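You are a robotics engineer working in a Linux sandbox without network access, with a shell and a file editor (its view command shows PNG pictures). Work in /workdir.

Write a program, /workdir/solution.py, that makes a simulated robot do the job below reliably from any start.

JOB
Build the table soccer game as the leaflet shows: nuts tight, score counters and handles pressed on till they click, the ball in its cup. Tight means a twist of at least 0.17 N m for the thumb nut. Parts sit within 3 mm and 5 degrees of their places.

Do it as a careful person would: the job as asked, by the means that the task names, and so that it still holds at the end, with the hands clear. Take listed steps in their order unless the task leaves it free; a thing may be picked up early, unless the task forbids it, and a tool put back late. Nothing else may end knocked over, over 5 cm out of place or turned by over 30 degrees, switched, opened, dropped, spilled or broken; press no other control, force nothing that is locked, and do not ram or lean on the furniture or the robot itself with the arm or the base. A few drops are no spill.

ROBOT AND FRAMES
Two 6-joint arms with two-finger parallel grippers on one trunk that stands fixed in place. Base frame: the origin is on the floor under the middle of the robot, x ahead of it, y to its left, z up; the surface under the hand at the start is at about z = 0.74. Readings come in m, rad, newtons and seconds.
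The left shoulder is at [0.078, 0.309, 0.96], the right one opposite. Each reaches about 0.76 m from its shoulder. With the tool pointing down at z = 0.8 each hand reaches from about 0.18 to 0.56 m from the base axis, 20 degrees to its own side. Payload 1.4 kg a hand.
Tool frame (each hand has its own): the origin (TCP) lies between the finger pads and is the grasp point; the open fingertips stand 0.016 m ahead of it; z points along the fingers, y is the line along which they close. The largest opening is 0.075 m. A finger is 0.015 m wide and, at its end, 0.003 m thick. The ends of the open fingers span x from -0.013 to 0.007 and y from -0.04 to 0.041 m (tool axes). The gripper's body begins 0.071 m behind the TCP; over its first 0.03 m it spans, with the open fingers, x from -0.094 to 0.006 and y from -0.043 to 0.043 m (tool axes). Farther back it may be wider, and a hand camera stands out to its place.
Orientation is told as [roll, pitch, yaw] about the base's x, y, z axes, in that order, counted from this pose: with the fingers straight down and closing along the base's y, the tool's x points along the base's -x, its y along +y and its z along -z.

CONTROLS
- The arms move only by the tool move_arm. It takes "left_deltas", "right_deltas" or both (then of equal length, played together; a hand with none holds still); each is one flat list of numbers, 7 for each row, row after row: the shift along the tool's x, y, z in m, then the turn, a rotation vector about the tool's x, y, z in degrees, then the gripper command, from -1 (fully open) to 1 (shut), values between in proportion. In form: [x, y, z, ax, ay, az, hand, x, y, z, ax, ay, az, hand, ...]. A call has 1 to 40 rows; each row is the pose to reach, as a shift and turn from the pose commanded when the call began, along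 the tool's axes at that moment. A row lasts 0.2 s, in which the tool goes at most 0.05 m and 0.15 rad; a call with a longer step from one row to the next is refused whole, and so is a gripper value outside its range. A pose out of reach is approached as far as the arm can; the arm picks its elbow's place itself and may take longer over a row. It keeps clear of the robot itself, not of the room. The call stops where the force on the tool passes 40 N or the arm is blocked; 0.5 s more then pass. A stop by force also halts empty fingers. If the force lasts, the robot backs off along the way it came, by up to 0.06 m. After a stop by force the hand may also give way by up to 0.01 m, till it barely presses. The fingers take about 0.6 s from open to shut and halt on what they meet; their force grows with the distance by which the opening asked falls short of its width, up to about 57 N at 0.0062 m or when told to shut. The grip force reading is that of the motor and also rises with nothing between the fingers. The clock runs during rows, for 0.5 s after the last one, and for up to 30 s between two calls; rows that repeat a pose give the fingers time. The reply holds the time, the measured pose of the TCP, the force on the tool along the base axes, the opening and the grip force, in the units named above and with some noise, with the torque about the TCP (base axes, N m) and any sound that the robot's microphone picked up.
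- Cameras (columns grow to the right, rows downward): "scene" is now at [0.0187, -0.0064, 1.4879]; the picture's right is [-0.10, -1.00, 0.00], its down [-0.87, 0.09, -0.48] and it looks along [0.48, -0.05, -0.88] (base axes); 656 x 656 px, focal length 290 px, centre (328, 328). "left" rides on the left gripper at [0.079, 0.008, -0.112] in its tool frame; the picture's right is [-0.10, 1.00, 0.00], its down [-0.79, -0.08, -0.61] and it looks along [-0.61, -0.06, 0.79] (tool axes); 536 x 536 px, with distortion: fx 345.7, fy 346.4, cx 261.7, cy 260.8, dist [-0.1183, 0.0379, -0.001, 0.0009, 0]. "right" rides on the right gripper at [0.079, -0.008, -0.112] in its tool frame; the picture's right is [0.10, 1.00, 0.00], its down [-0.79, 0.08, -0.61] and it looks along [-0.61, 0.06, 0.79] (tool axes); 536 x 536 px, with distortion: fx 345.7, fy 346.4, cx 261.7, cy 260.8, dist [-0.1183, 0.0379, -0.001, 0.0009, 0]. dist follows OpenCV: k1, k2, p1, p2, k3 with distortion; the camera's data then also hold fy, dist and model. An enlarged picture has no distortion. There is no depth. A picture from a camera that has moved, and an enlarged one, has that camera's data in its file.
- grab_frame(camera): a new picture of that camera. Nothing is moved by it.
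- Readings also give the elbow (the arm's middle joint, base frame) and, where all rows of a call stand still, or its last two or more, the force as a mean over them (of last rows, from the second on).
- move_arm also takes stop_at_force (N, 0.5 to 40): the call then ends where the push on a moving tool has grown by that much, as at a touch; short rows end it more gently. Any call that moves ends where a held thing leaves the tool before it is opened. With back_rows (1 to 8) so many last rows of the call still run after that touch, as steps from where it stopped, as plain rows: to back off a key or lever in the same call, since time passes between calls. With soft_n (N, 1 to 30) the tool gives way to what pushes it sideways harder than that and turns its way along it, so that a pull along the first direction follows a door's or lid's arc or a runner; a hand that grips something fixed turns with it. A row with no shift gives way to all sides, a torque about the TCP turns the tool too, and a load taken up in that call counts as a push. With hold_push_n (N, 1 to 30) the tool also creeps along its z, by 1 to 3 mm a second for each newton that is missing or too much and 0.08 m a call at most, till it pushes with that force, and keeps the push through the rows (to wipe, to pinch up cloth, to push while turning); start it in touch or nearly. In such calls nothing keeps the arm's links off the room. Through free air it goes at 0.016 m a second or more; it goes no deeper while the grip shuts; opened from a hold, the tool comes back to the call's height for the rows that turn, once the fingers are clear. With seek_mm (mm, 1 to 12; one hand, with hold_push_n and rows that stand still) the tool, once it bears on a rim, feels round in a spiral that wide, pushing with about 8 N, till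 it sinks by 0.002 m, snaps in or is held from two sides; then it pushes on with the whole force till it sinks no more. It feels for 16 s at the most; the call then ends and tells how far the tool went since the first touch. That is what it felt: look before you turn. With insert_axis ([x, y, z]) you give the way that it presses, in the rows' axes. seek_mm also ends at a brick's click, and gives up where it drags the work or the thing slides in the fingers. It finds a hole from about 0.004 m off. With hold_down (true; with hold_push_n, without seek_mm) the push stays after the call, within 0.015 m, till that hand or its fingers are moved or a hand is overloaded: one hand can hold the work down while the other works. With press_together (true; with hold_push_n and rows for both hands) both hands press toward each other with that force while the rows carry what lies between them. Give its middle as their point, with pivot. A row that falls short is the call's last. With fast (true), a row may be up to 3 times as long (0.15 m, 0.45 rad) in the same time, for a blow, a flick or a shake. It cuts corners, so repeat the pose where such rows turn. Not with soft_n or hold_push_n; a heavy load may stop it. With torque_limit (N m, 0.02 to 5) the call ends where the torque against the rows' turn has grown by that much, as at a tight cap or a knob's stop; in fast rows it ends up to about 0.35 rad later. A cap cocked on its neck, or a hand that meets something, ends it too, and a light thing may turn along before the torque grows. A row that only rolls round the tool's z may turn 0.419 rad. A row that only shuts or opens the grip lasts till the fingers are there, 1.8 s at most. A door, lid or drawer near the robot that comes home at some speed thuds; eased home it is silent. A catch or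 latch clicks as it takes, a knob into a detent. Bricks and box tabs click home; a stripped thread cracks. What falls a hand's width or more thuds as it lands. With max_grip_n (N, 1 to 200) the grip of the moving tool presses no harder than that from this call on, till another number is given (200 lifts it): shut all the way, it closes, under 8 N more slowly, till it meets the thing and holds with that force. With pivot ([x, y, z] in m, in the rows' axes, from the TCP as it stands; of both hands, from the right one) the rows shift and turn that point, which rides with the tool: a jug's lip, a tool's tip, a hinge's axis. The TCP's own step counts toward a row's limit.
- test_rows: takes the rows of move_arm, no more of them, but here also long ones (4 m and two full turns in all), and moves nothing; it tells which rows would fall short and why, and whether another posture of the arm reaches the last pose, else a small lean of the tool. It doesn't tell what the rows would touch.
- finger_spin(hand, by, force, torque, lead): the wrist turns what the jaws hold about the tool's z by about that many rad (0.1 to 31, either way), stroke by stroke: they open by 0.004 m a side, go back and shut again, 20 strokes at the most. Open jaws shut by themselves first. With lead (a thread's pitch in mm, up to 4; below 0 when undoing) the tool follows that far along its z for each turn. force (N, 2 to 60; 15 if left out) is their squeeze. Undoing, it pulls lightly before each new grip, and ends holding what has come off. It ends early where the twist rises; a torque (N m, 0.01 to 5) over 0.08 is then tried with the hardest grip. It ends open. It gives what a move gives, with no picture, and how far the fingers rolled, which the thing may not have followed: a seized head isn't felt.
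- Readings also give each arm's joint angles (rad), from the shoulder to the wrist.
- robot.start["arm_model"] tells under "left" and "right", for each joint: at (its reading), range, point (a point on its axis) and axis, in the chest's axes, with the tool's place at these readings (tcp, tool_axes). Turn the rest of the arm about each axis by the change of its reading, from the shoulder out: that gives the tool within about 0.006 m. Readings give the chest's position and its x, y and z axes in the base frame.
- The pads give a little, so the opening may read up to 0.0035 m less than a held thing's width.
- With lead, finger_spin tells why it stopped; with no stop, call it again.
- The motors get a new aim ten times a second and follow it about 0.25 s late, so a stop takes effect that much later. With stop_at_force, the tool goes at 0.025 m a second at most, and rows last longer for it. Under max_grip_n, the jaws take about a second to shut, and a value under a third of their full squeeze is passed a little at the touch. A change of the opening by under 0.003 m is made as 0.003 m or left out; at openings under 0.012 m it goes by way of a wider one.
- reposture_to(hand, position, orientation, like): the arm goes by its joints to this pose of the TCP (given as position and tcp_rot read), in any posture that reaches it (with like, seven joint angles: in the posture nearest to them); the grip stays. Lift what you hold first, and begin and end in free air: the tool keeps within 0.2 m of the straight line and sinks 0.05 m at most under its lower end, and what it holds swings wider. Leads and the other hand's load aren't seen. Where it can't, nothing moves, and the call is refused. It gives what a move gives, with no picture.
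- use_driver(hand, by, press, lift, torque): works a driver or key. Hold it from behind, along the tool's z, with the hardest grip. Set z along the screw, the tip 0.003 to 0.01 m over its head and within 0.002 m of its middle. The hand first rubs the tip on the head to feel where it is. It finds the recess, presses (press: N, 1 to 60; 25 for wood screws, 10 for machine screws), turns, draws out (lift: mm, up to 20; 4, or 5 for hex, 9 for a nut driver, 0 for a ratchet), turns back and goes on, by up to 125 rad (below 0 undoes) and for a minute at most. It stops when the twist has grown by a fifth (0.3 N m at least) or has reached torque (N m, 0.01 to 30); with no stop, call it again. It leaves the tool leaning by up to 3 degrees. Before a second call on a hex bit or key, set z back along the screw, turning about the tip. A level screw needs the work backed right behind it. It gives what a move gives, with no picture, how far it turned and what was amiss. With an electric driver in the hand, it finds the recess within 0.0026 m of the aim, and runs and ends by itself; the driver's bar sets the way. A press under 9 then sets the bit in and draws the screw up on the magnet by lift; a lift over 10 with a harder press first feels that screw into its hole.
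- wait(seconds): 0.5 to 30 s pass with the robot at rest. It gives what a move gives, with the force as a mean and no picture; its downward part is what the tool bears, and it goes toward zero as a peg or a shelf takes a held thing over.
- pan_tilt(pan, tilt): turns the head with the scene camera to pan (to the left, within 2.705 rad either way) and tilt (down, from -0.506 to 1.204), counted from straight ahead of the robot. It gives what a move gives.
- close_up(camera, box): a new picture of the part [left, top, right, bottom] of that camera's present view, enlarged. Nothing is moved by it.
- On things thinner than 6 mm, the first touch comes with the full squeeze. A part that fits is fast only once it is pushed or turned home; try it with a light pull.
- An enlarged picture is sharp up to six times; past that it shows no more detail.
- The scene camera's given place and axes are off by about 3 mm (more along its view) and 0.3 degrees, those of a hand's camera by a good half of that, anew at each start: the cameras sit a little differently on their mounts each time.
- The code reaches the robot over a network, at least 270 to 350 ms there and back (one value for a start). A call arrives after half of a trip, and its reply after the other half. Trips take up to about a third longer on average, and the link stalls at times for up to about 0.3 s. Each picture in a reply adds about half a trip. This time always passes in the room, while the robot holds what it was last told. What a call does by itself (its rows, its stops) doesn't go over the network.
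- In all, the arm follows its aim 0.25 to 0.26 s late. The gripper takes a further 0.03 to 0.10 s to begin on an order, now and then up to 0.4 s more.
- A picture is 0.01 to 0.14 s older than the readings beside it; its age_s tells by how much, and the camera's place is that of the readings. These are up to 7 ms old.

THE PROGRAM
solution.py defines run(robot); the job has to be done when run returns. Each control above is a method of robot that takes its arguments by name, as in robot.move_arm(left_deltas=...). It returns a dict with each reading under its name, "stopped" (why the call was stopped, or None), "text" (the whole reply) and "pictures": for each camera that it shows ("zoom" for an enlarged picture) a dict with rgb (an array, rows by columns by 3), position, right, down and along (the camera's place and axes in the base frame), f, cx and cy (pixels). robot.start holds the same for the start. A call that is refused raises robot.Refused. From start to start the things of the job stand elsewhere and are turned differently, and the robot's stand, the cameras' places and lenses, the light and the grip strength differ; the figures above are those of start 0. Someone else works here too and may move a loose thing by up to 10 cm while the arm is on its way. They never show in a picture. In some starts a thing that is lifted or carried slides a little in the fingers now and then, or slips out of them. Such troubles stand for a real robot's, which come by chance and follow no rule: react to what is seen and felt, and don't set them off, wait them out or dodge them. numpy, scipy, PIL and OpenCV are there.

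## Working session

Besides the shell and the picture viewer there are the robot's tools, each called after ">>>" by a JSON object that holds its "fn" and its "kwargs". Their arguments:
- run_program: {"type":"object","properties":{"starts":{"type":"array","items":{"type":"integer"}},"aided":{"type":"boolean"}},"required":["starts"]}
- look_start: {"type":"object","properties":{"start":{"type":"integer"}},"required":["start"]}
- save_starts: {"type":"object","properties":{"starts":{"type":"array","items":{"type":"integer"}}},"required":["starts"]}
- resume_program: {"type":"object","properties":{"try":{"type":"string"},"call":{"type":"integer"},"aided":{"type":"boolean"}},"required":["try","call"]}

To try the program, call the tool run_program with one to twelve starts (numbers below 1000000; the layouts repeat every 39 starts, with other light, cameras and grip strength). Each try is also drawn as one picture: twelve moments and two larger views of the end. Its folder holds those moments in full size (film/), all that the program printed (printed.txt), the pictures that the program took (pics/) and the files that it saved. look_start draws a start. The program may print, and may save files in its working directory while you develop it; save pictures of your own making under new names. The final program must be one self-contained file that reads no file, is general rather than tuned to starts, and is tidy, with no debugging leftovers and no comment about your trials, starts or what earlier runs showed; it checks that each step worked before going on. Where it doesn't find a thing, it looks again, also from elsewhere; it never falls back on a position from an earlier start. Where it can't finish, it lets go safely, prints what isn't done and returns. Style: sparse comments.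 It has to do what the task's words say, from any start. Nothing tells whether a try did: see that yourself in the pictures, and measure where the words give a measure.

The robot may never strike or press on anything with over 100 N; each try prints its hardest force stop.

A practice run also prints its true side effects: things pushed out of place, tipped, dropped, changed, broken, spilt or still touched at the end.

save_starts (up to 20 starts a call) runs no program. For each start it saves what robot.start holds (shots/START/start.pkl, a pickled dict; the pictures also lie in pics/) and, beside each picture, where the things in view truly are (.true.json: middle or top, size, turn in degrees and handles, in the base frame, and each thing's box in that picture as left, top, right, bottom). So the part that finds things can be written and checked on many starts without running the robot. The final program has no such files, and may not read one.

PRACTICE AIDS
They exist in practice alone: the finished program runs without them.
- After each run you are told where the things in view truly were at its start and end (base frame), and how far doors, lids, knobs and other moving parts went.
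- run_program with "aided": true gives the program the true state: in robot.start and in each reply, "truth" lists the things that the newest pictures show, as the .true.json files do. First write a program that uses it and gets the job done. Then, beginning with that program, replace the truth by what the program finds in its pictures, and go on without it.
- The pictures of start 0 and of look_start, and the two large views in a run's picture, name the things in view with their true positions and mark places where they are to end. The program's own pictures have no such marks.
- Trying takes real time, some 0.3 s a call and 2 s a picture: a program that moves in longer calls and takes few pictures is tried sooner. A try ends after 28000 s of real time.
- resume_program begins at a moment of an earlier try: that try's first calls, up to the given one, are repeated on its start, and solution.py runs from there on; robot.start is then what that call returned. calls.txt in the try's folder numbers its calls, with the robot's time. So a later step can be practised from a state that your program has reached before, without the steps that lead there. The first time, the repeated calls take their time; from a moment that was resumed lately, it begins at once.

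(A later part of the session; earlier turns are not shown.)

```bash
cd /workdir && ls && wc -l src/* dev/*
```

```text
dev
pics
runs
shots
solution.py
src
start0
   70 src/a_base.py
   48 src/a_kin.py
   87 src/b_solid.py
   36 src/c_parts.py
  147 src/d_fit.py
  171 src/e_arm.py
   73 src/f_calib.py
   55 src/g_find.py
    6 dev/build.py
   14 dev/cal1.py
   24 dev/cal2.py
   47 dev/casefit.py
   53 dev/casefit2.py
   18 dev/e1.py
   40 dev/e2.py
   32 dev/e3.py
   48 dev/e4.py
   42 dev/env.py
   14 dev/fric.py
   37 dev/kin0.py
   39 dev/kinfit.py
   30 dev/kinfit0.py
   13 dev/lay.py
   13 dev/mont.py
   13 dev/p_goal.py
   28 dev/pfit.py
    7 dev/pm.py
   37 dev/rec.py
    7 dev/vm.py
   19 dev/vt.py
   42 dev/x0.py
   31 dev/x1.py
   18 dev/x2.py
 1359 total
```

```bash
cd /workdir && cat src/a_base.py src/a_kin.py src/b_solid.py src/c_parts.py
```

```text
"""Builds the table soccer game with two arms, guided by the hand cameras."""
import functools
import itertools

import cv2
import numpy as np
from scipy.spatial.transform import Rotation

MM = 1e-3
TABLE = 0.74
X, Y, Z = np.eye(3)
DOWN = np.diag([-1.0, 1.0, -1.0])
norm = np.linalg.norm
rad = np.radians


# ---------------------------------------------------------------- frames

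def turn(w):
    return cv2.Rodrigues(np.asarray(w, float))[0]


def rotvec(R):
    return Rotation.from_matrix(R).as_rotvec()


def frame(p=(0, 0, 0), R=None):
    T = np.eye(4)
    T[:3, 3] = p
    if R is not None:
        T[:3, :3] = R
    return T


def flat(x, y, yaw, z=TABLE):
    return frame((x, y, z), turn(Z * yaw))


def inv(T):
    return frame(-T[:3, :3].T @ T[:3, 3], T[:3, :3].T)


def put(T, P):
    return np.asarray(P, float) @ T[:3, :3].T + T[:3, 3]


def shifted(T, d):
    return frame(T[:3, 3] + d, T[:3, :3])


def nudge(T, v):
    return T @ frame(v[:3], turn(v[3:]))


def gap(A, B):
    """The shift and turn, in A's axes, that lead from A to B."""
    D = inv(A) @ B
    return np.r_[D[:3, 3], rotvec(D[:3, :3])]


def yaw_of(T):
    return np.arctan2(T[1, 0], T[0, 0])


def wrap(a):
    return (a + np.pi) % (2 * np.pi) - np.pi


def unit(v):
    return v / np.maximum(norm(v, axis=-1, keepdims=True), 1e-12)


# ---------------------------------------------------------------- arm geometry

BASE = {"left": np.array([0.06, 0.3, 0.96]), "right": np.array([0.06, -0.3, 0.96])}
SHOULDER, UPPER, FORE, BEND, WRIST = 0.02, 0.264, 0.2522, 0.24, 0.0738
HAND = np.array([0.0443, 0.0, 0.1664])
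LOW = np.array([-2.5, -1.53, BEND, -1.535, -1.535, -2.059])
HIGH = np.array([2.5, 2.05, 3.05, 1.535, 1.535, 2.059])


def joints(side, T):
    """Joint angles for tool poses; the elbow's falls below its limit where they are out of reach."""
    R = T[..., :3, :3]
    d = T[..., :3, 3] - R @ HAND - BASE[side]
    a = np.arctan2(d[..., 1], d[..., 0])
    ca, sa = np.cos(a)[..., None], np.sin(a)[..., None]
    R = R @ DOWN
    m0, m1, m2 = ca * R[..., 0, :] + sa * R[..., 1, :], ca * R[..., 1, :] - sa * R[..., 0, :], R[..., 2, :]
    pitch = np.arctan2(m0[..., 2], m2[..., 2])
    r = np.hypot(d[..., 0], d[..., 1]) - SHOULDER + WRIST * np.sin(pitch)
    z = d[..., 2] + WRIST * np.cos(pitch)
    k = (r * r + z * z - UPPER ** 2 - FORE ** 2) / (2 * UPPER * FORE)
    e = np.arccos(np.clip(k, -1, 1))
    lift = np.arctan2(r, z) - np.arctan2(FORE * np.sin(e), UPPER + FORE * np.cos(e))
    return np.stack([a, lift, e + BEND - np.maximum(k - 1, 0), np.pi + pitch - lift - e - BEND,
                     -np.arcsin(np.clip(m1[..., 2], -1, 1)), np.arctan2(m1[..., 0], m1[..., 1])], -1)


def links(side, q):
    """The joints' axes and places, and the tool's pose."""
    A = turn(Z * q[0])
    out, across = A[:, 0], A[:, 1]
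    shoulder = BASE[side] + SHOULDER * out
    elbow = shoulder + UPPER * (np.sin(q[1]) * out + np.cos(q[1]) * Z)
    fore = q[1] + q[2] - BEND
    wrist = elbow + FORE * (np.sin(fore) * out + np.cos(fore) * Z)
    P = A @ turn(Y * (q[1] + q[2] + q[3] - np.pi))
    centre = wrist - WRIST * P[:, 2]
    R = P @ turn(X * q[4]) @ turn(Z * q[5]) @ DOWN
    axes = np.array([Z, across, across, across, P[:, 0], -R[:, 2]])
    return axes, np.array([BASE[side], shoulder, elbow, wrist, centre, centre]), frame(centre + R @ HAND, R)


def weight_torques(axes, at, T):
    masses = [(1, 1.2, (at[1] + at[2]) / 2), (2, 1.0, (at[2] + at[3]) / 2), (3, 0.8, (at[3] + at[4]) / 2),
              (5, 0.8, put(T, (-0.04, 0, -0.11)))]
    return sum(np.sum(np.cross(p - at, -9.8 * m * Z) * axes, 1) * (np.arange(6) <= i) for i, m, p in masses)


# ---------------------------------------------------------------- solid models (dimensions in mm)

def box(x0, x1, y0, y1, z0, z1):
    return np.array([[(x0, y0, z), (x1, y0, z), (x1, y1, z), (x0, y1, z)] for z in (z0, z1)], float)


def lathe(profile, at=(0, 0, 0), axis=2, sides=16):
    """A convex body of revolution from (height, radius) pairs."""
    a = (np.arange(sides) + 0.5) * 2 * np.pi / sides
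    rings = np.array([np.c_[r * np.cos(a), r * np.sin(a), np.full(sides, h)] for h, r in profile])
    return np.roll(rings, axis - 2, axis=2) + at


def circle(r, at=(0, 0, 0), axis=2, sides=24):
    ring = lathe([(0, r)], at, axis, sides)[0]
    return list(zip(ring, np.roll(ring, -1, 0)))


def outline(*corners):
    return list(zip(corners[:-1], corners[1:]))


class Body:
    """Convex solids, with sample points on their edges and on marks drawn on them."""

    def __init__(self, solids, marks=(), stripes=(), step=4.0):
        self.solids = [np.asarray(s, float) * MM for s in solids]
        planes, self.first, edges = [], [], []
        for s in self.solids:
            mid, nxt = s.mean((0, 1)), np.roll(s, -1, 1)
            side = unit(np.cross(nxt[1:] - s[:-1], s[1:] - nxt[:-1]))
            side *= np.sign(np.sum(side * (s[:-1] + nxt[1:] - 2 * mid), -1))[..., None]
            caps = [unit(np.cross(r[1] - r[0], r[2] - r[0])) for r in (s[0], s[-1])]
            caps = [n * np.sign(n @ (r[0] - mid)) for n, r in zip(caps, (s[0], s[-1]))]
            normals = np.r_[side.reshape(-1, 3), caps]
            self.first.append(sum(map(len, planes)))
            planes.append(np.c_[normals, -(s.reshape(-1, 3) @ normals.T).max(0)])
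            bands = [np.tile(caps[0], (s.shape[1], 1)), *side, np.tile(caps[1], (s.shape[1], 1))]
            for i, ring in enumerate(s):
                edges += zip(ring, nxt[i], bands[i], bands[i + 1], itertools.repeat(0))
                if i:
                    edges += zip(s[i - 1], ring, bands[i], np.roll(bands[i], 1, 0), itertools.repeat(0))
        self.planes = np.concatenate(planes)
        for kind, lines in ((1, marks), (2, stripes)):
            edges += [(np.array(a) * MM, np.array(b) * MM, Z, Z, kind) for a, b in lines]
        rows = []
        for a, b, n1, n2, kind in edges:
            n = int(norm(b - a) / (step * MM) + 0.613) or 1
            rows += [np.r_[a + (b - a) * (i + 0.5) / n, unit(b - a), n1, n2, kind, norm(b - a) / n]
                     for i in range(n)]
        rows = np.array(rows)
        p, n1, n2 = rows[:, :3], rows[:, 6:9], rows[:, 9:12]
        covered = self.inside(p + (n1 - n2) * 2e-4) != self.inside(p + (n2 - n1) * 2e-4)
        buried = self.inside(p + (n1 + n2) * 2e-4)
        square = np.abs(np.sum(n1 * n2, 1)) < 0.1
        rows = rows[(rows[:, 12] > 0) | ~(buried | (covered & square))]
        self.p, self.dir, self.n1, self.n2 = (rows[:, i:i + 3] for i in (0, 3, 6, 9))
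        self.kind, self.length = rows[:, 12].astype(int), rows[:, 13]
        self.sharp = np.sum(self.n1 * self.n2, 1) < 0.3
        self.corners = np.concatenate([s.reshape(-1, 3) for s in self.solids])
        self.low, self.high = self.corners.min(0), self.corners.max(0)

    def distance(self, P):
        """A lower bound of each point's distance from the body; negative inside."""
        s = P @ self.planes[:, :3].T + self.planes[:, 3]
        return np.maximum.reduceat(s, self.first, 1).min(1)

    def inside(self, P):
        return self.distance(P) < 0

    def hides(self, P, eye, grow):
        sp = (P @ self.planes[:, :3].T + (self.planes[:, 3] - grow)).astype(np.float32)
        se = (self.planes[:, :3] @ eye + self.planes[:, 3] - grow).astype(np.float32)
        t = sp / (sp - se + 1e-12)
        enter = np.where(sp > 0, np.where(se > 0, 2, t), 0)
        leave = np.where((se > 0) & (sp <= 0), t, 1)
        return (np.maximum.reduceat(enter, self.first, 1) < np.minimum.reduceat(leave, self.first, 1)).any(1)

    def seen(self, eye):
        """The samples that form a visible edge from this eye point, and which of them are outlines."""
        v = eye - self.p
        f1, f2 = np.sum(v * self.n1, 1) > 0, np.sum(v * self.n2, 1) > 0
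        i = np.flatnonzero((f1 != f2) | (self.sharp & f1) | (self.kind > 0))
        i = i[~self.hides(self.p[i], eye, -0.15 * MM)]
        return i, (f1 != f2)[i]


@functools.lru_cache(None)
def hand_at(width, camera=True):
    """Fingers, gripper body and camera in the tool's frame, at this opening."""
    solids = [box(-94, 6, -62, 62, -105, -66), box(-78, -10, -34, 34, -200, -105)]
    solids += [box(62, 98, -24, 24, -134, -98)] * camera
    for s in (1, -1):
        def ring(z, x0, x1, thick):
            inner, outer = s * width / 2, s * (width / 2 + thick)
            return [(x0, inner, z), (x1, inner, z), (x1, outer, z), (x0, outer, z)]
        solids.append([ring(16, -6, 0, 3), ring(-71, -70, 6, 38)])
    return Body(solids, step=12)


def case_body():
    solids = [box(-150, 150, -83, 83, 0, 10), lathe([(28, 12.8), (35.7, 12.8)], (-163.8, -68, 0))]
    marks, z = circle(7.9, (-163.8, -68, 35.7)), 10.2
    stripes = outline((132, 76.7, z), (-132, 76.7, z), (-132, -76.7, z), (132, -76.7, z), (132, 76.7, z))
    stripes += [((0, -76.7, z), (0, 76.7, z))] + circle(24.4, (0, 0, z), sides=48)
    cuts = [-150, -103.8, -96.2, -37.8, -30.2, 30.2, 37.8, 96.2, 103.8, 150]
    for s in (1, -1):
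        wall = sorted((s * 83, s * 95))
        solids += [box(-150, 150, *wall, 0, 47)] + [box(*cuts[i:i + 2], *wall, 47, 54) for i in range(0, 10, 2)]
        solids += [box(*sorted((s * 150, s * 172.5)), -40, 40, 0, 10),
                   box(*sorted((s * 172.5, s * 175.5)), -40, 40, 0, 17.5)]
        stripes += outline((s * 132, 39.5, z), (s * 99.9, 39.5, z), (s * 99.9, -39.5, z), (s * 132, -39.5, z))
        marks += [((s * 138, -83, z), (s * 138, 83, z)), ((-138, s * 83, z), (138, s * 83, z))]
        for e in (1, -1):
            solids += [box(*sorted((e * 138, e * 150)), *sorted((s * 31, s * 83)), 0, 54),
                       lathe([(54, 3), (80, 3)], (e * 131.6, s * 89, 0), sides=12),
                       lathe([(54, 2), (62, 1.6)], (e * 144, s * 42, 0), sides=12)]
    return Body(solids, marks, stripes)


CASE = case_body()
```

```bash
cd /workdir && cat src/d_fit.py src/e_arm.py
```

```text
# ---------------------------------------------------------------- fitting models to pictures

class View:
    """A picture without distortion, its camera's pose and what may hide things in it."""

    def __init__(self, picture, pose, screens=()):
        self.rgb = picture["rgb"]
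        self.image = cv2.GaussianBlur(self.rgb.astype(np.float32), (0, 0), 0.7)
        self.f = picture["f"]
        self.centre = np.array([picture["cx"], picture["cy"]]) - 0.5
        self.size = np.array(self.rgb.shape[1::-1])
        self.pose = pose
        self.screens = list(screens)

    def pixels(self, P):
        q = put(inv(self.pose), P)
        return q[..., :2] / np.maximum(q[..., 2:], 1e-3) * self.f + self.centre

    def rays(self, uv):
        d = (np.asarray(uv, float) - self.centre) / self.f
        return np.concatenate([d, np.ones_like(d[..., :1])], -1) @ self.pose[:3, :3].T

    def on_level(self, uv, z):
        d, eye = self.rays(uv), self.pose[:3, 3]
        return eye + d * ((z - eye[2]) / np.minimum(d[..., 2:], -1e-3))

    def shows(self, P, others=(), border=3):
        uv = self.pixels(P)
        ok = np.all((uv > border) & (uv < self.size - 1 - border), 1)
        for body, T, grow in [*self.screens, *others]:
            Ti = inv(T)
            if ok.any():
                ok[ok] = ~body.hides(put(Ti, P[ok]), put(Ti, self.pose[:3, 3]), grow)
        return ok

    def sample(self, uv, image=None):
        uv = np.asarray(uv, np.float32)
        grid = uv.reshape(len(uv), -1, 2)
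        out = cv2.remap(self.image if image is None else image, grid, None, cv2.INTER_LINEAR,
                        borderMode=cv2.BORDER_REPLICATE)
        return out.reshape(uv.shape[:-1] + (-1,))


def edge_samples(view, body, T, others):
    """Visible edge samples: index, pixel, outward normal, outline flag, pixels per step of the body."""
    i, rim = body.seen(put(inv(T), view.pose[:3, 3]))
    ok = view.shows(put(T, body.p[i]), others)
    i, rim = i[ok], rim[ok]
    C = inv(view.pose) @ T
    q, d = put(C, body.p[i]), body.dir[i] @ C[:3, :3].T
    along = d[:, :2] - q[:, :2] / q[:, 2:] * d[:, 2:]
    n = unit(along)[:, ::-1] * [1, -1]
    g = np.c_[n, -np.sum(n * q[:, :2], 1) / q[:, 2]] * (view.f / q[:, 2:]) @ C[:3, :3]
    side = np.where(np.sum(g * (body.n1[i] + body.n2[i]), 1) < 0, -1, 1)[:, None]
    n, g = n * side, g * side
    span = norm(along, axis=1) * body.length[i] * view.f / q[:, 2]
    uv = q[:, :2] / q[:, 2:] * view.f + view.centre
    return i, uv, n, rim, np.c_[g, np.cross(body.p[i], g)], np.minimum(span / 6, 1)


def edge_candidates(view, uv, n, stripe, rim, reach, tint):
    """The likeliest edge places along each normal, and their strengths from 0 to 1."""
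    s = np.arange(-reach - 4, reach + 5)
    grid = uv[:, None, None] + s[:, None, None] * n[:, None, None] + \
        np.array([-1.5, 0, 1.5])[:, None] * (n[:, ::-1] * [1, -1])[:, None, None]
    patch = view.sample(grid)
    line = patch.mean(2)
    across = norm(patch[:, 4:-4, 2] - patch[:, 4:-4, 0], axis=-1) / 1.5
    strength = norm(line[:, 5:-3] - line[:, 3:-5], axis=-1)
    if stripe.any():
        pale = line[stripe].min(2)
        strength[stripe] = 1.5 * (2 * pale[:, 4:-4] - pale[:, 7:-1] - pale[:, 1:-7]
                                  - np.abs(pale[:, 7:-1] - pale[:, 1:-7]) * 0.7)
    mid, before, after = strength[:, 1:-1], strength[:, :-2], strength[:, 2:]
    place = s[5:-5] + np.clip(0.5 * (before - after) / np.minimum(before + after - 2 * mid, -1e-3), -0.5, 0.5)
    net = np.maximum(mid - across[:, 1:-1] - 5, 0) * ((mid >= before) & (mid > after))
    power = net / (net + 25)
    if tint is not None:
        own = tint(line)
        inner, outer = own[:, 3:-7], own[:, 7:-3]
        power *= np.where(rim[:, None], inner * (1 - 0.7 * outer), 0.5 * np.maximum(inner, outer))
    best = np.argsort(-power, 1)[:, :5]
    return np.take_along_axis(place, best, 1), np.take_along_axis(power, best, 1)


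class Fit:
    def __init__(self, pose, score=0.0, count=0.0, spread=None):
        self.pose, self.score, self.count = pose, score, count
        self.spread = np.eye(6) if spread is None else spread

    def doubt(self, point=(0, 0, 0)):
        """How far this point of the body may be off."""
        J = np.c_[np.eye(3), np.cross(np.eye(3), point).T]
        return np.sqrt(np.trace(J @ self.spread @ J.T))


def loose(mm, degrees):
    """A covariance of shifts and turns about a body's own axes."""
    return np.diag(np.r_[np.ones(3) * mm * MM, rad(np.ones(3) * degrees)] ** 2 + 1e-12)


def fit(views, body, T0, spread, others=(), tint=None, rounds=3):
    """The pose near T0 at which the body's edges best meet those in the pictures."""
    root = np.linalg.cholesky(spread + 1e-14 * np.eye(6))
    rng = np.random.default_rng(1)
    z = np.zeros(6)
    for k in range(rounds):
        T, found = nudge(T0, root @ z), []
        for view in views:
            i, uv, n, rim, J, weight = edge_samples(view, body, T, others)
            if len(i) < 6:
                continue
            J = J @ root
            reach = int(np.clip(2.5 * np.percentile(norm(J, axis=1), 80) + 3, 6, 48)) if k == 0 else 7
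            weight = weight * np.where(body.kind[i] == 2, 2, 1)
            found.append((J, weight, *edge_candidates(view, uv, n, body.kind[i] == 2, rim, reach, tint)))
        if not found:
            return Fit(T0, spread=spread)
        J, weight, place, power = (np.concatenate(a) for a in zip(*found))
        place = place + (J @ z)[:, None]

        def match(zs, blur):
            d = place - (zs @ J.T)[..., None]
            return power * np.exp(-0.5 * (d / blur) ** 2), d

        def merit(zs, blur):
            return match(zs, blur)[0].max(-1) @ weight - 0.5 * np.sum(zs ** 2, -1)

        def settle(z, blurs):
            for blur in blurs:
                like, d = match(z, blur)
                like = like / (like.sum(1, keepdims=True) + 0.15) * (weight * 0.5 / blur ** 2)[:, None]
                H = J.T @ (J * like.sum(1)[:, None]) + np.eye(6)
                z = z + np.linalg.solve(H, J.T @ np.sum(like * d, 1) - z)
            return z, H

        if k == 0:
            wide = np.clip(np.median(norm(J, axis=1)) / 3, 1.5, 5)
            zs = np.r_[[z], rng.normal(size=(250, 6)) * 1.1]
            zs = np.r_[[z], zs[np.argsort(-merit(zs, wide))[:5]]]
            zs = np.array([settle(s, np.geomspace(wide, 1, 9))[0] for s in zs])
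            z = zs[np.argmax(merit(zs, 1.2))]
        z, H = settle(z, (1.5, 1.0, 0.8, 0.7, 0.7))
    hit = np.minimum(match(z, 1.2)[0].max(1) / 0.4, 1)
    return Fit(nudge(T0, root @ z), hit @ weight / weight.sum(), hit @ weight, root @ np.linalg.inv(H) @ root.T)


# ---------------------------------------------------------------- moving an arm

STIFFNESS = np.array([80.0, 80.0, 80.0, 10.0, 10.0, 10.0])
FRICTION = rad([[0.28, 0.6, 0.55, 0.3, 0.3, 0.3], [-0.28, -0.9, -0.6, -0.4, -0.3, -0.3]])
SAG = rad([0, 0.05, 0.05, 0.38, 0.38, 0.38])
OPEN = 0.075


def camera_pose(picture):
    u, _, v = np.linalg.svd(np.array([picture["right"], picture["down"], picture["along"]]).T)
    return frame(picture["position"], u @ v)


class Arm:
    """One arm. Poses are true ones; q holds joint readings, and aim the joint angles last commanded."""

    def __init__(self, robot, side):
        self.robot, self.side = robot, side
        self.errors = np.zeros(12)
        self.friction = FRICTION.copy()
        self.opening = OPEN
        self.lens = robot.start["pictures"][side]
        self.read(robot.start)
        self.aim, self.exact = self.q, False
        self.mount = inv(links(side, self.q)[2]) @ camera_pose(self.lens)

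    def read(self, reply):
        R = Rotation.from_euler("xyz", reply[self.side + "_tcp_rot"]).as_matrix() @ DOWN
        self.q = joints(self.side, frame(reply[self.side + "_position"], R))
        self.width = reply[self.side + "_grip_width"]
        self.reply = reply

    def bend(self, q):
        return self.errors[:6] + SAG * weight_torques(*links(self.side, q))

    def pose_at(self, q):
        return links(self.side, q + self.bend(q))[2]

    def reading_for(self, T):
        q = joints(self.side, T)
        return q - self.bend(q - self.errors[:6])

    def slack(self, T):
        """How far the nearest joint stays from its limit, in rad."""
        q = joints(self.side, T)
        straight = q[..., 2] - BEND - max(self.errors[2], 0)
        q = q - self.errors[:6]
        room = np.minimum(q - LOW, HIGH - q)
        room[..., 2] = np.minimum(0.4 * straight, HIGH[2] - q[..., 2])
        return room.min(-1)

    @property
    def pose(self):
        return self.pose_at(self.q)

    @property
    def eye(self):
        return nudge(self.mount, self.errors[6:])

    @property
    def hand(self):
        return hand_at(round(self.width / MM))

    def paced(self, path, pace=1.0):
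        """Rows along a joint path that start and end gently."""
        poses = [links(self.side, q)[2] for q in path]
        steps = np.array([gap(a, b) for a, b in zip(poses, poses[1:])])
        cost = np.max([norm(steps[:, :3], axis=1) / 0.04, norm(steps[:, 3:], axis=1) / 0.115,
                       np.abs(np.diff(path, axis=0)).max(1) / 0.16], 0)
        s = np.r_[0, np.cumsum(cost / pace + 1e-9)]
        for n in itertools.count(2):
            speed = np.minimum(1, np.minimum(np.arange(1, n + 1) * 0.45, (np.arange(n, 0, -1) - 0.55) * 0.4))
            if speed.sum() >= s[-1]:
                at = np.cumsum(speed) * s[-1] / speed.sum()
                return list(np.array([np.interp(at, s, joint) for joint in np.transpose(path)]).T)

    def line(self, A, B, pace=1.0):
        step = np.r_[B[:3, 3] - A[:3, 3], rotvec(A[:3, :3].T @ B[:3, :3])]
        n = 2 + int(norm(step[:3]) / 0.02 + norm(step[3:]) / 0.1)
        return self.paced([self.reading_for(frame(A[:3, 3] + t * step[:3], A[:3, :3] @ turn(t * step[3:])))
                           for t in np.linspace(0, 1, n)], pace)

    def leading(self, path):
        """Commands that run ahead of a path by what friction holds each joint back."""
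        last, ahead, aims = self.q, np.clip(self.aim - self.q, *self.friction[::-1] * 1.3), []
        for q in path:
            moving = np.abs(q - last) > rad(0.04)
            ahead = np.where(moving, np.where(q > last, *self.friction), ahead)
            last = np.where(moving, q, last)
            aims.append(last + ahead)
        return aims

    def rows(self, aims):
        start = links(self.side, self.aim)[2]
        steps = np.array([gap(start, links(self.side, q)[2]) for q in aims])
        grip = np.full(len(aims), np.clip(1 - 2 * self.opening / OPEN, -1, 1))
        return np.c_[steps[:, :3], np.degrees(steps[:, 3:]), grip].ravel().tolist()

    def send(self, aims, **options):
        for i in range(0, len(aims), 40):
            self.read(self.robot.move_arm(**{self.side + "_deltas": self.rows(aims[i:i + 40])}, **options))
            self.aim = aims[i:i + 40][-1]
            if self.reply["stopped"] or "out of reach" in self.reply["text"]:
                self.aim, self.exact = self.q, False
                return False
        return True

    def anchor(self):
        """Makes the commanded pose known again after a move that was cut short."""
        T = links(self.side, self.q)[2]
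        try:
            reply = self.robot.reposture_to(
                hand=self.side, position=T[:3, 3].tolist(), like=self.reply[self.side + "_joint angles"],
                orientation=Rotation.from_matrix(T[:3, :3] @ DOWN).as_euler("xyz").tolist())
        except self.robot.Refused:
            return
        self.aim, self.exact = self.q, True
        self.read(reply)

    def follow(self, path, rest=1, free=True, **options):
        before = ([self.q] * 3 + path)[-4]
        aims = self.leading(path)
        done = self.send(aims + aims[-1:] * rest, **options)
        if done and free and rest:
            slid = path[-1] - before
            for way, sign in enumerate((1, -1)):
                seen = (sign * slid > rad(0.15)) & (sign * slid < rad(2.5))
                lag = FRICTION[way] + np.clip(self.aim - self.q - FRICTION[way], -rad(0.6), rad(0.6))
                self.friction[way] += 0.5 * seen * (lag - self.friction[way])
        return done

    def glide(self, T, pace=1.0, **options):
        return self.follow(self.line(self.pose, T, pace), **options)

    def swing(self, T, **options):
        return self.follow(self.paced(np.linspace(self.q, self.reading_for(T), 12)), **options)

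    def grip(self, opening, **options):
        self.opening = opening
        return self.send([self.aim], **options)

    def look(self, points=None, margin=12):
        """An enlarged picture that takes in these points, or the whole view."""
        lens, size = self.lens, len(self.lens["rgb"])
        middle, half = np.full(2, size / 2), size / 2
        if points is not None:
            q = put(inv(self.pose @ self.eye), points)
            xy = np.clip(q[:, :2] / np.maximum(q[:, 2:], 0.01), -1, 1)
            r2 = np.sum(xy ** 2, 1, keepdims=True)
            uv = xy * (1 + lens["dist"][0] * r2 + lens["dist"][1] * r2 ** 2) * lens["f"] + [lens["cx"], lens["cy"]]
            low, high = np.clip(uv.min(0) - margin, 0, size), np.clip(uv.max(0) + margin, 0, size)
            half = max((high - low).max() / 2, size / 10)
            middle = np.clip((low + high) / 2, half, size - half)
        box = np.clip(np.r_[middle - half, middle + half], 0, size).round().tolist()
        picture = self.robot.close_up(camera=self.side, box=box)["pictures"]["zoom"]
        self.q = joints(self.side, camera_pose(picture) @ inv(self.mount))
        view = View(picture, self.pose @ self.eye, [(hand_at(round(self.width / MM), False), self.pose, 3 * MM)])
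        view.arm, view.q = self, self.q
        return view

    def viewpoints(self, target, distance, slants=(0, 15, 30, 45, 55), yaws=range(-180, 180, 15)):
        """Tool poses from which the camera sees a point clear of the fingers, the nearest first."""
        ray = np.array([-np.sin(rad(18)), 0, np.cos(rad(18))])
        R = np.array([turn(Z * rad(yaw)) @ turn(Y * rad(18 - slant)) @ DOWN for slant in slants for yaw in yaws])
        T = np.tile(np.eye(4), (len(R), 1, 1))
        T[:, :3, :3], T[:, :3, 3] = R, target - R @ (ray * distance + self.mount[:3, 3])
        cost = norm((joints(self.side, T) - self.q) * [1.5, 1, 1, 1, 1, 1], axis=1)
        cost += np.repeat(slants, len(yaws)) / 25
        return [T[i] for i in np.argsort(cost) if self.slack(T[i]) > 0.08]
```

```bash
cd /workdir && cat src/f_calib.py src/g_find.py dev/x0.py dev/rec.py dev/env.py dev/build.py dev/pfit.py dev/p_goal.py
```

```text
# ---------------------------------------------------------------- calibration

PRIOR = np.r_[rad([0.8, 0.9, 1.2, 2.8, 2.8, 2.8]), 0.0015, 0.0015, 0.003, rad([0.2] * 3)]
PLAY = rad([0.15, 0.08, 0.08, 0.12, 0.15, 0.15])


def sensitivity(arm, q, B):
    """How a pose B that is seen from this posture shifts and turns with each of the arm's errors."""
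    axes, at, T = links(arm.side, q + arm.bend(q))
    R, p, eye = B[:3, :3], B[:3, 3], T @ arm.eye
    J = np.c_[np.cross(axes, p - at) @ R, axes @ R].T
    E = eye[:3, :3].T
    return np.c_[J, np.r_[(E @ R).T, np.zeros((3, 3))], np.c_[np.cross(E, p - eye[:3, 3]) @ R, E @ R].T]


class Calibration:
    """Each arm's joint offsets and camera mount, solved with the places of things that stand flat."""

    def __init__(self, arms):
        self.arms, self.places, self.sightings = list(arms), [], []
        self.spread = np.diag(np.tile(PRIOR, 2) ** 2)

    def landmark(self, T):
        self.places.append(np.array([T[0, 3], T[1, 3], yaw_of(T)]))
        self.spread = np.pad(self.spread, (0, 3))
        return len(self.places) - 1

    def pose(self, mark):
        return flat(*self.places[mark])

    def linear(self, arm, q, B, mark):
        A = np.zeros((6, 24 + 3 * len(self.places)))
        k = 12 * self.arms.index(arm)
        A[:, k:k + 12] = sensitivity(arm, q, B)
        if mark is not None:
            A[:3, 24 + 3 * mark:26 + 3 * mark] = -B[:2, :3].T
            A[3:, 26 + 3 * mark] = -B[2, :3]
        J = A[:, k:k + 6] * PLAY
        return A, J @ J.T + loose(0.15, 0.03)

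    def doubt(self, view, B, mark=None):
        """The covariance of the pose at which a thing at B will appear in this view."""
        A, noise = self.linear(view.arm, view.q, B, mark)
        return 2 * (A @ self.spread @ A.T + noise)

    def add(self, view, found, mark):
        self.sightings.append(dict(arm=view.arm, q=view.q, seen=inv(view.pose) @ found.pose,
                                   spread=4 * found.spread, mark=mark))
        for _ in range(4):
            x = np.concatenate([arm.errors for arm in self.arms] + self.places)
            H = np.diag(np.r_[np.tile(PRIOR, 2) ** -2.0, np.full(len(x) - 24, 1e-2)])
            b = H @ np.r_[-x[:24], np.zeros(len(x) - 24)]
            for s in self.sightings:
                arm = s["arm"]
                if "A" not in s or np.abs(arm.errors - s["errors"]).max() > 0.004:
                    B = arm.pose_at(s["q"]) @ arm.eye @ s["seen"]
                    A, noise = self.linear(arm, s["q"], B, s["mark"])
                    s.update(A=A, W=np.linalg.inv(noise + s["spread"]), x=x, errors=arm.errors, new="A" not in s,
                             miss=gap(self.pose(s["mark"]), B))
                A, n = s["A"], len(s["x"])
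                miss = s["miss"] + A @ (x[:n] - s["x"])
                W = s["W"] / (1 if s.pop("new", False) else 1 + miss @ s["W"] @ miss / 25)
                H[:n, :n] += A.T @ W @ A
                b[:n] -= A.T @ W @ miss
            self.spread = np.linalg.inv(H)
            step = self.spread @ b
            x = x + step
            self.arms[0].errors, self.arms[1].errors = x[:12], x[12:24]
            self.places = list(x[24:].reshape(-1, 3))
            if np.abs(step).max() < 2e-4:
                break


# ---------------------------------------------------------------- finding things by colour

def is_green(c):
    return (c[..., 1] > 1.2 * c[..., 0]) & (c[..., 1] > 1.12 * c[..., 2]) & (c[..., 1] > 35)


def is_red(c):
    return (c[..., 0] > 2.3 * c[..., 1]) & (c[..., 0] > 2 * c[..., 2]) & (c[..., 2] > 0.6 * c[..., 1]) & (c[..., 0] > 70)


def is_blue(c):
    return (c[..., 2] > 1.7 * c[..., 0]) & (c[..., 2] > 1.25 * c[..., 1]) & (c[..., 2] > 55)


def guess_case(view):
    """Rough poses of the case from its green pitch and the coloured boxes at its ends."""
    green = cv2.morphologyEx(is_green(view.image).astype(np.uint8), cv2.MORPH_CLOSE, np.ones((7, 7)))
    count, labels, stats, _ = cv2.connectedComponentsWithStats(green)
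    if count < 2:
        return []
    uv = np.argwhere(labels == 1 + np.argmax(stats[1:, 4]))[:, ::-1]
    hull = cv2.convexHull(uv)
    middle, size, angle = cv2.minAreaRect(view.on_level(hull[:, 0], TABLE + 0.01)[:, :2].astype(np.float32))
    if not (0.12 < max(size) < 0.4 and 0.07 < min(size) < 0.25):
        return []
    yaw = rad(angle) + (np.pi / 2 if size[1] > size[0] else 0)
    along = np.array([np.cos(yaw), np.sin(yaw)])
    near = cv2.dilate(cv2.fillConvexPoly(np.zeros_like(green), hull, 1), np.ones((9, 9))) > 0
    ends = []
    for sign, test in ((-1, is_red), (1, is_blue)):
        spots = view.on_level(np.argwhere(test(view.image) & near)[:, ::-1], TABLE + 0.01)[:, :2]
        if len(spots) > 60:
            ends.append((sign, np.median(spots, 0)))
    if not ends:
        return []
    if sum(sign * (spot - middle) @ along for sign, spot in ends) < 0:
        yaw, along = yaw + np.pi, -along
    centres = [spot - sign * 0.116 * along for sign, spot in ends]
    return [flat(*c, yaw) for c in [np.mean(centres, 0)] + centres * (len(ends) > 1) + [middle]]


def find_case(view, others=()):
    best = Fit(None)
    for T in guess_case(view):
        sight = T[:3, :3].T @ (T[:3, 3] - view.pose[:3, 3])
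        spread = loose(4, 3.5)
        spread[:3, :3] += np.outer(sight, sight) * 0.04 ** 2
        found = fit([view], CASE, T, spread, others, rounds=2)
        found = fit([view], CASE, found.pose, spread / 2, others)
        best = max(best, found, key=lambda f: f.score)
        if best.score > 0.7:
            break
    return best


PARK = {"left": flat(0.30, 0.42, 0, 0.98) @ frame(R=DOWN), "right": flat(0.30, -0.42, 0, 0.98) @ frame(R=DOWN)}
def sync(arm): arm.anchor()
def travel(arm, T, high=0.9):
    if not arm.exact and arm.pose[2, 3] > 0.86: arm.anchor()
    A = arm.pose; path = []
    A2 = shifted(A, Z * max(0, high - A[2, 3])); B2 = shifted(T, Z * max(0, high - T[2, 3]))
    if A2[2, 3] > A[2, 3]: path += arm.line(A, A2)
    path += arm.paced(np.linspace(arm.reading_for(A2), arm.reading_for(B2), 12))
    if B2[2, 3] > T[2, 3]: path += arm.line(B2, T)
    arm.follow(path, rest=2)
def see_case(cal, arm, mark, points=None, others=()):
    view = arm.look(points); T = cal.pose(mark)
    found = fit([view], CASE, T, cal.doubt(view, T, mark), others)
    if found.score < 0.65:
        print('   poor', found.score); found = max(found, find_case(view), key=lambda f: f.score)
    if found.score > 0.6: cal.add(view, found, mark)
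    print(arm.side, 'case', mmd(gap(T, found.pose)), round(found.score, 2), round(found.count))
    return found
def calibrate(robot, n=8):
    L, R = Arm(robot, 'left'), Arm(robot, 'right'); cal = Calibration([L, R])
    travel(L, PARK['left']); sync(R)
    view = R.look(); found = find_case(view); mark = cal.landmark(found.pose); cal.add(view, found, mark)
    for arm in (R, L):
        done = []
        for k in range(n):
            C = cal.pose(mark); best = []
            for d, x in ((0.25, -0.08), (0.3, 0.04), (0.38, 0.0), (0.45, 0)):
                for T in arm.viewpoints(put(C, (x * np.sign(C[0, 0]), 0, 0.02)), d, (0, 20, 40, 55), range(-180, 180, 30)):
                    if put(T, arm.hand.corners)[:, 2].min() < 0.86 or T[2, 3] < 0.88: continue
                    q = arm.reading_for(T); A, N = cal.linear(arm, q, C, mark)
                    gain = np.linalg.slogdet(np.eye(6) + np.linalg.solve(N + loose(0.3, 0.1), A @ cal.spread @ A.T))[1]
                    if all(np.abs(q - p).max() > 0.35 for p in done): best.append((gain - 0.5 * np.abs(q - arm.q).max(), len(best), T))
            g, _, T = max(best); travel(arm, T); done.append(arm.q); print(len(best), round(g, 1), np.degrees(arm.q).round(), end=' ')
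            see_case(cal, arm, mark)
        print(np.degrees(arm.errors[:6]), mmd(arm.errors[6:]), cal.places[mark] * [1000, 1000, 57.3], robot.t)
        travel(arm, PARK[arm.side])
    return L, R, cal, mark
def tool(p, yaw, tilt=0, roll=0): return frame(p, turn(Z * rad(yaw)) @ turn(-Y * rad(tilt)) @ turn(X * rad(roll)) @ DOWN)
def keep(view, tag):
    pickle.dump(dict(rgb=view.rgb, f=view.f, cx=view.centre[0] + .5, cy=view.centre[1] + .5, pose=view.pose, tool=view.arm.pose, width=view.arm.width), open(f'v_{tag}.pkl', 'wb'))


# ======================== dev recorder
import pickle, time as _time, traceback
np.set_printoptions(precision=2, suppress=True, linewidth=190)


class Tape:
    def __init__(s, robot):
        s.r, s.start, s.Refused, s.n, s.t = robot, robot.start, robot.Refused, 0, 0.0
        s.f = getattr(robot, 'replay', False) is not True; s.k = 0
        s.keep('start', {}, robot.start)

    def keep(s, name, k, r, rgb=False):
        if s.f:
            if isinstance(r, dict):
                r = dict(r, pictures={c: {a: b for a, b in p.items() if a != 'rgb' or rgb} for c, p in r.get('pictures', {}).items()})
            with open(f'tape{s.k // 150:02d}.pkl', 'ab') as f: pickle.dump((name, k, r), f)
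            s.k += 1

    def __getattr__(s, name):
        def call(**k):
            try:
                r = getattr(s.r, name)(**k)
            except s.Refused as e:
                s.keep(name, k, str(e)); print('REFUSED', name, e); raise
            s.n += 1; s.t = r.get('time', s.t); s.keep(name, k, r)
            if r.get('stopped'): print(f'[{s.n} {s.t:.0f}s] STOPPED', name, r['stopped'])
            if 'out of reach' in r.get('text', ''): print(f'[{s.n}]', [l for l in r['text'].split('\n') if 'out of reach' in l])
            for key in r:
                if 'sound' in key or 'heard' in key: print(f'[{s.n} {s.t:.0f}s]', key, r[key])
            return r
        return call


def mmd(g): return np.r_[np.asarray(g[:3]) * 1000, np.degrees(g[3:])]
def truth(r, name): return [t for t in r.get('truth', []) if name in t['name']]
import sys,glob,json,pickle,os,time
sys.path.insert(0,'/workdir/dev')
from PIL import Image
from mont import mont
for _f in sorted(glob.glob('/workdir/src/*.py'))+['/workdir/dev/rec.py']: exec(compile(open(_f).read(),_f,'exec'))
def tape(d):
    out=[]
    for g in sorted(glob.glob(d+'/tape*.pkl')):
        f=open(g,'rb')
        while True:
            try: out.append(pickle.load(f))
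            except Exception: break
    for c,p in out[0][2]['pictures'].items():
        if os.path.exists(f'{d}/pics/000_{c}.png'): p['rgb']=np.array(Image.open(f'{d}/pics/000_{c}.png').convert('RGB'))
    pics=iter(sorted((p for p in glob.glob(d+'/pics/*_zoom.png')),key=lambda p:int(os.path.basename(p).split('_')[0])))
    for name,k,r in out:
        if name=='close_up' and isinstance(r,dict): r['pictures']['zoom']['file']=next(pics,None)
    return out
def rgb(p): return dict(p,rgb=np.array(Image.open(p['file']).convert('RGB')))
class End(BaseException): pass
class Replay:
    replay=True
    class Refused(Exception): pass
    def __init__(s,d,stop=None): s.T=tape(d); s.start=s.T[0][2]; s.i=0; s.stop=stop; s.warned=False
    def __getattr__(s,name):
        def call(**k):
            s.i+=1
            if s.i>=len(s.T) or s.i==s.stop: raise End()
            n,k0,r=s.T[s.i]
            if n!=name: print('DIVERGED at',s.i,n,name); raise End()
            if isinstance(r,str): raise s.Refused(r)
            if n=='close_up': r=dict(r,pictures={'zoom':rgb(r['pictures']['zoom'])})
            return r
        return call
def draw(view,items,k=1):
    im=cv2.resize(view.rgb,None,fx=k,fy=k,interpolation=cv2.INTER_CUBIC)
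    for n,(B,T) in enumerate(items):
        i,_=B.seen(put(inv(T),view.pose[:3,3])); i=i[put(inv(view.pose)@T,B.p[i])[:,2]>0.02]
        a=(view.pixels(put(T,B.p[i]-B.dir[i]*B.length[i,None]*.3))+.5)*k-.5; b=(view.pixels(put(T,B.p[i]+B.dir[i]*B.length[i,None]*.3))+.5)*k-.5
        for p,q in zip(a,b):
            if np.abs(np.r_[p,q]).max()<5000: cv2.line(im,tuple((p*16).astype(int)),tuple((q*16).astype(int)),[(0,255,255),(255,0,255),(255,255,0)][n%3],1,cv2.LINE_AA,4)
    return im
import sys,glob
src=''.join(open(f).read() for f in sorted(glob.glob('/workdir/src/*.py')))
for f in sys.argv[1:]: src+=open(f'/workdir/dev/{f}.py').read()
open('/workdir/solution.py','w').write(src)
compile(src,'solution.py','exec')
print(len(src.splitlines()),'lines')
from env import *
def vload(d,t):
    p=pickle.load(open(f'/workdir/runs/{d}/v_{t}.pkl','rb')); return View(p,p['pose'],[(hand_at(round(p['width']*1000),False),p['tool'],.003)])
class G(dict):
    __getattr__=dict.__getitem__
def pfit(model,g,views,Ts,fixed=(),blurs=(5,4,3,2.5,2,1.5,1.2,1,1),tint=None,others=(),prior=loose(3,1)):
    g=G(g); keys=[k for k in g if k not in fixed]; n=len(keys); T0=list(Ts); Ts=list(Ts); W=np.linalg.inv(prior)
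    for blur in blurs:
        B=model(g); dP=[]
        for k in keys:
            for e in (0.01,-0.01,0.003,-0.003):
                g2=G(g); g2[k]+=e; B2=model(g2)
                if len(B2.p)==len(B.p): break
            dP.append((B2.p-B.p)/e if len(B2.p)==len(B.p) else 0*B.p)
        dP=np.array(dP); H=np.zeros((n+6*len(views),)*2); H[:n,:n]=np.eye(n)*0.3; b=np.zeros(len(H)); rms=[]
        for j,v in enumerate(views):
            sl=slice(n+6*j,n+6*j+6); H[sl,sl]+=W; b[sl]-=W@gap(T0[j],Ts[j])
            i,uv,nr,rim,J,w=edge_samples(v,B,Ts[j],others)
            pl,pw=edge_candidates(v,uv,nr,B.kind[i]==2,rim,int(3*blur+4),tint)
            like=pw*np.exp(-.5*(pl/blur)**2); like/=like.sum(1,keepdims=True)+.15; like*=w[:,None]
            A=np.zeros((len(i),len(H))); A[:,:n]=np.einsum('kid,id->ik',dP[:,i],J[:,:3]); A[:,sl]=J
            H+=A.T@(A*like.sum(1)[:,None]); b+=A.T@(like*pl).sum(1); rms.append(like.sum()/w.sum())
        x=np.linalg.solve(H,b)
        for k,d in zip(keys,x): g[k]+=d
        Ts=[nudge(T,x[n+6*j:n+6*j+6]) for j,T in enumerate(Ts)]
    print(np.round(rms,2)); print({k:round(float(v),2) for k,v in g.items()})
    for a,T in zip(T0,Ts): print(mmd(gap(a,T)))
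    return g,Ts
from pfit import *
def goal(g):
    S=[box(g.b,g.d,-g.wi,g.wi,0,g.h),box(-g.d,g.b,-g.wi,g.wi,g.t,g.h),box(-g.d,-g.c,-g.wi,g.wi,g.cz,g.t)]
    for s in (1,-1): S+=[box(-g.d,g.d,*sorted((s*g.wi,s*g.w)),0,g.h),box(g.f0,g.f1,*sorted((s*g.w,s*36)),0,g.fh)]
    M=outline((g.n0,g.ny,g.h+.2),(g.n1,g.ny,g.h+.2),(g.n1,-g.ny,g.h+.2),(g.n0,-g.ny,g.h+.2),(g.n0,g.ny,g.h+.2))
    return Body(S,M,step=2)
g=dict(d=15,b=12,wi=27,w=30,h=40,t=37,c=12,cz=33,f0=-2,f1=1,fh=35,n0=-9.5,n1=9.5,ny=22)
V=[vload('012_start5',f'goal{i}') for i in range(7)]
B=goal(G(g)); Ts=[]
for v in V:
    r=max((fit([v],B,flat(.309,-.321,rad(y)),loose(4,1.5),rounds=4) for y in (-6,)),key=lambda r:r.score); Ts.append(r.pose); print(r.score,mmd(gap(flat(.309,-.321,rad(-6)),r.pose)))
g,Ts=pfit(goal,g,V,Ts,fixed=('b','t','c'))
mont([draw(v,[(goal(g),T)]) for v,T in zip(V,Ts)][1:],3,536)
```

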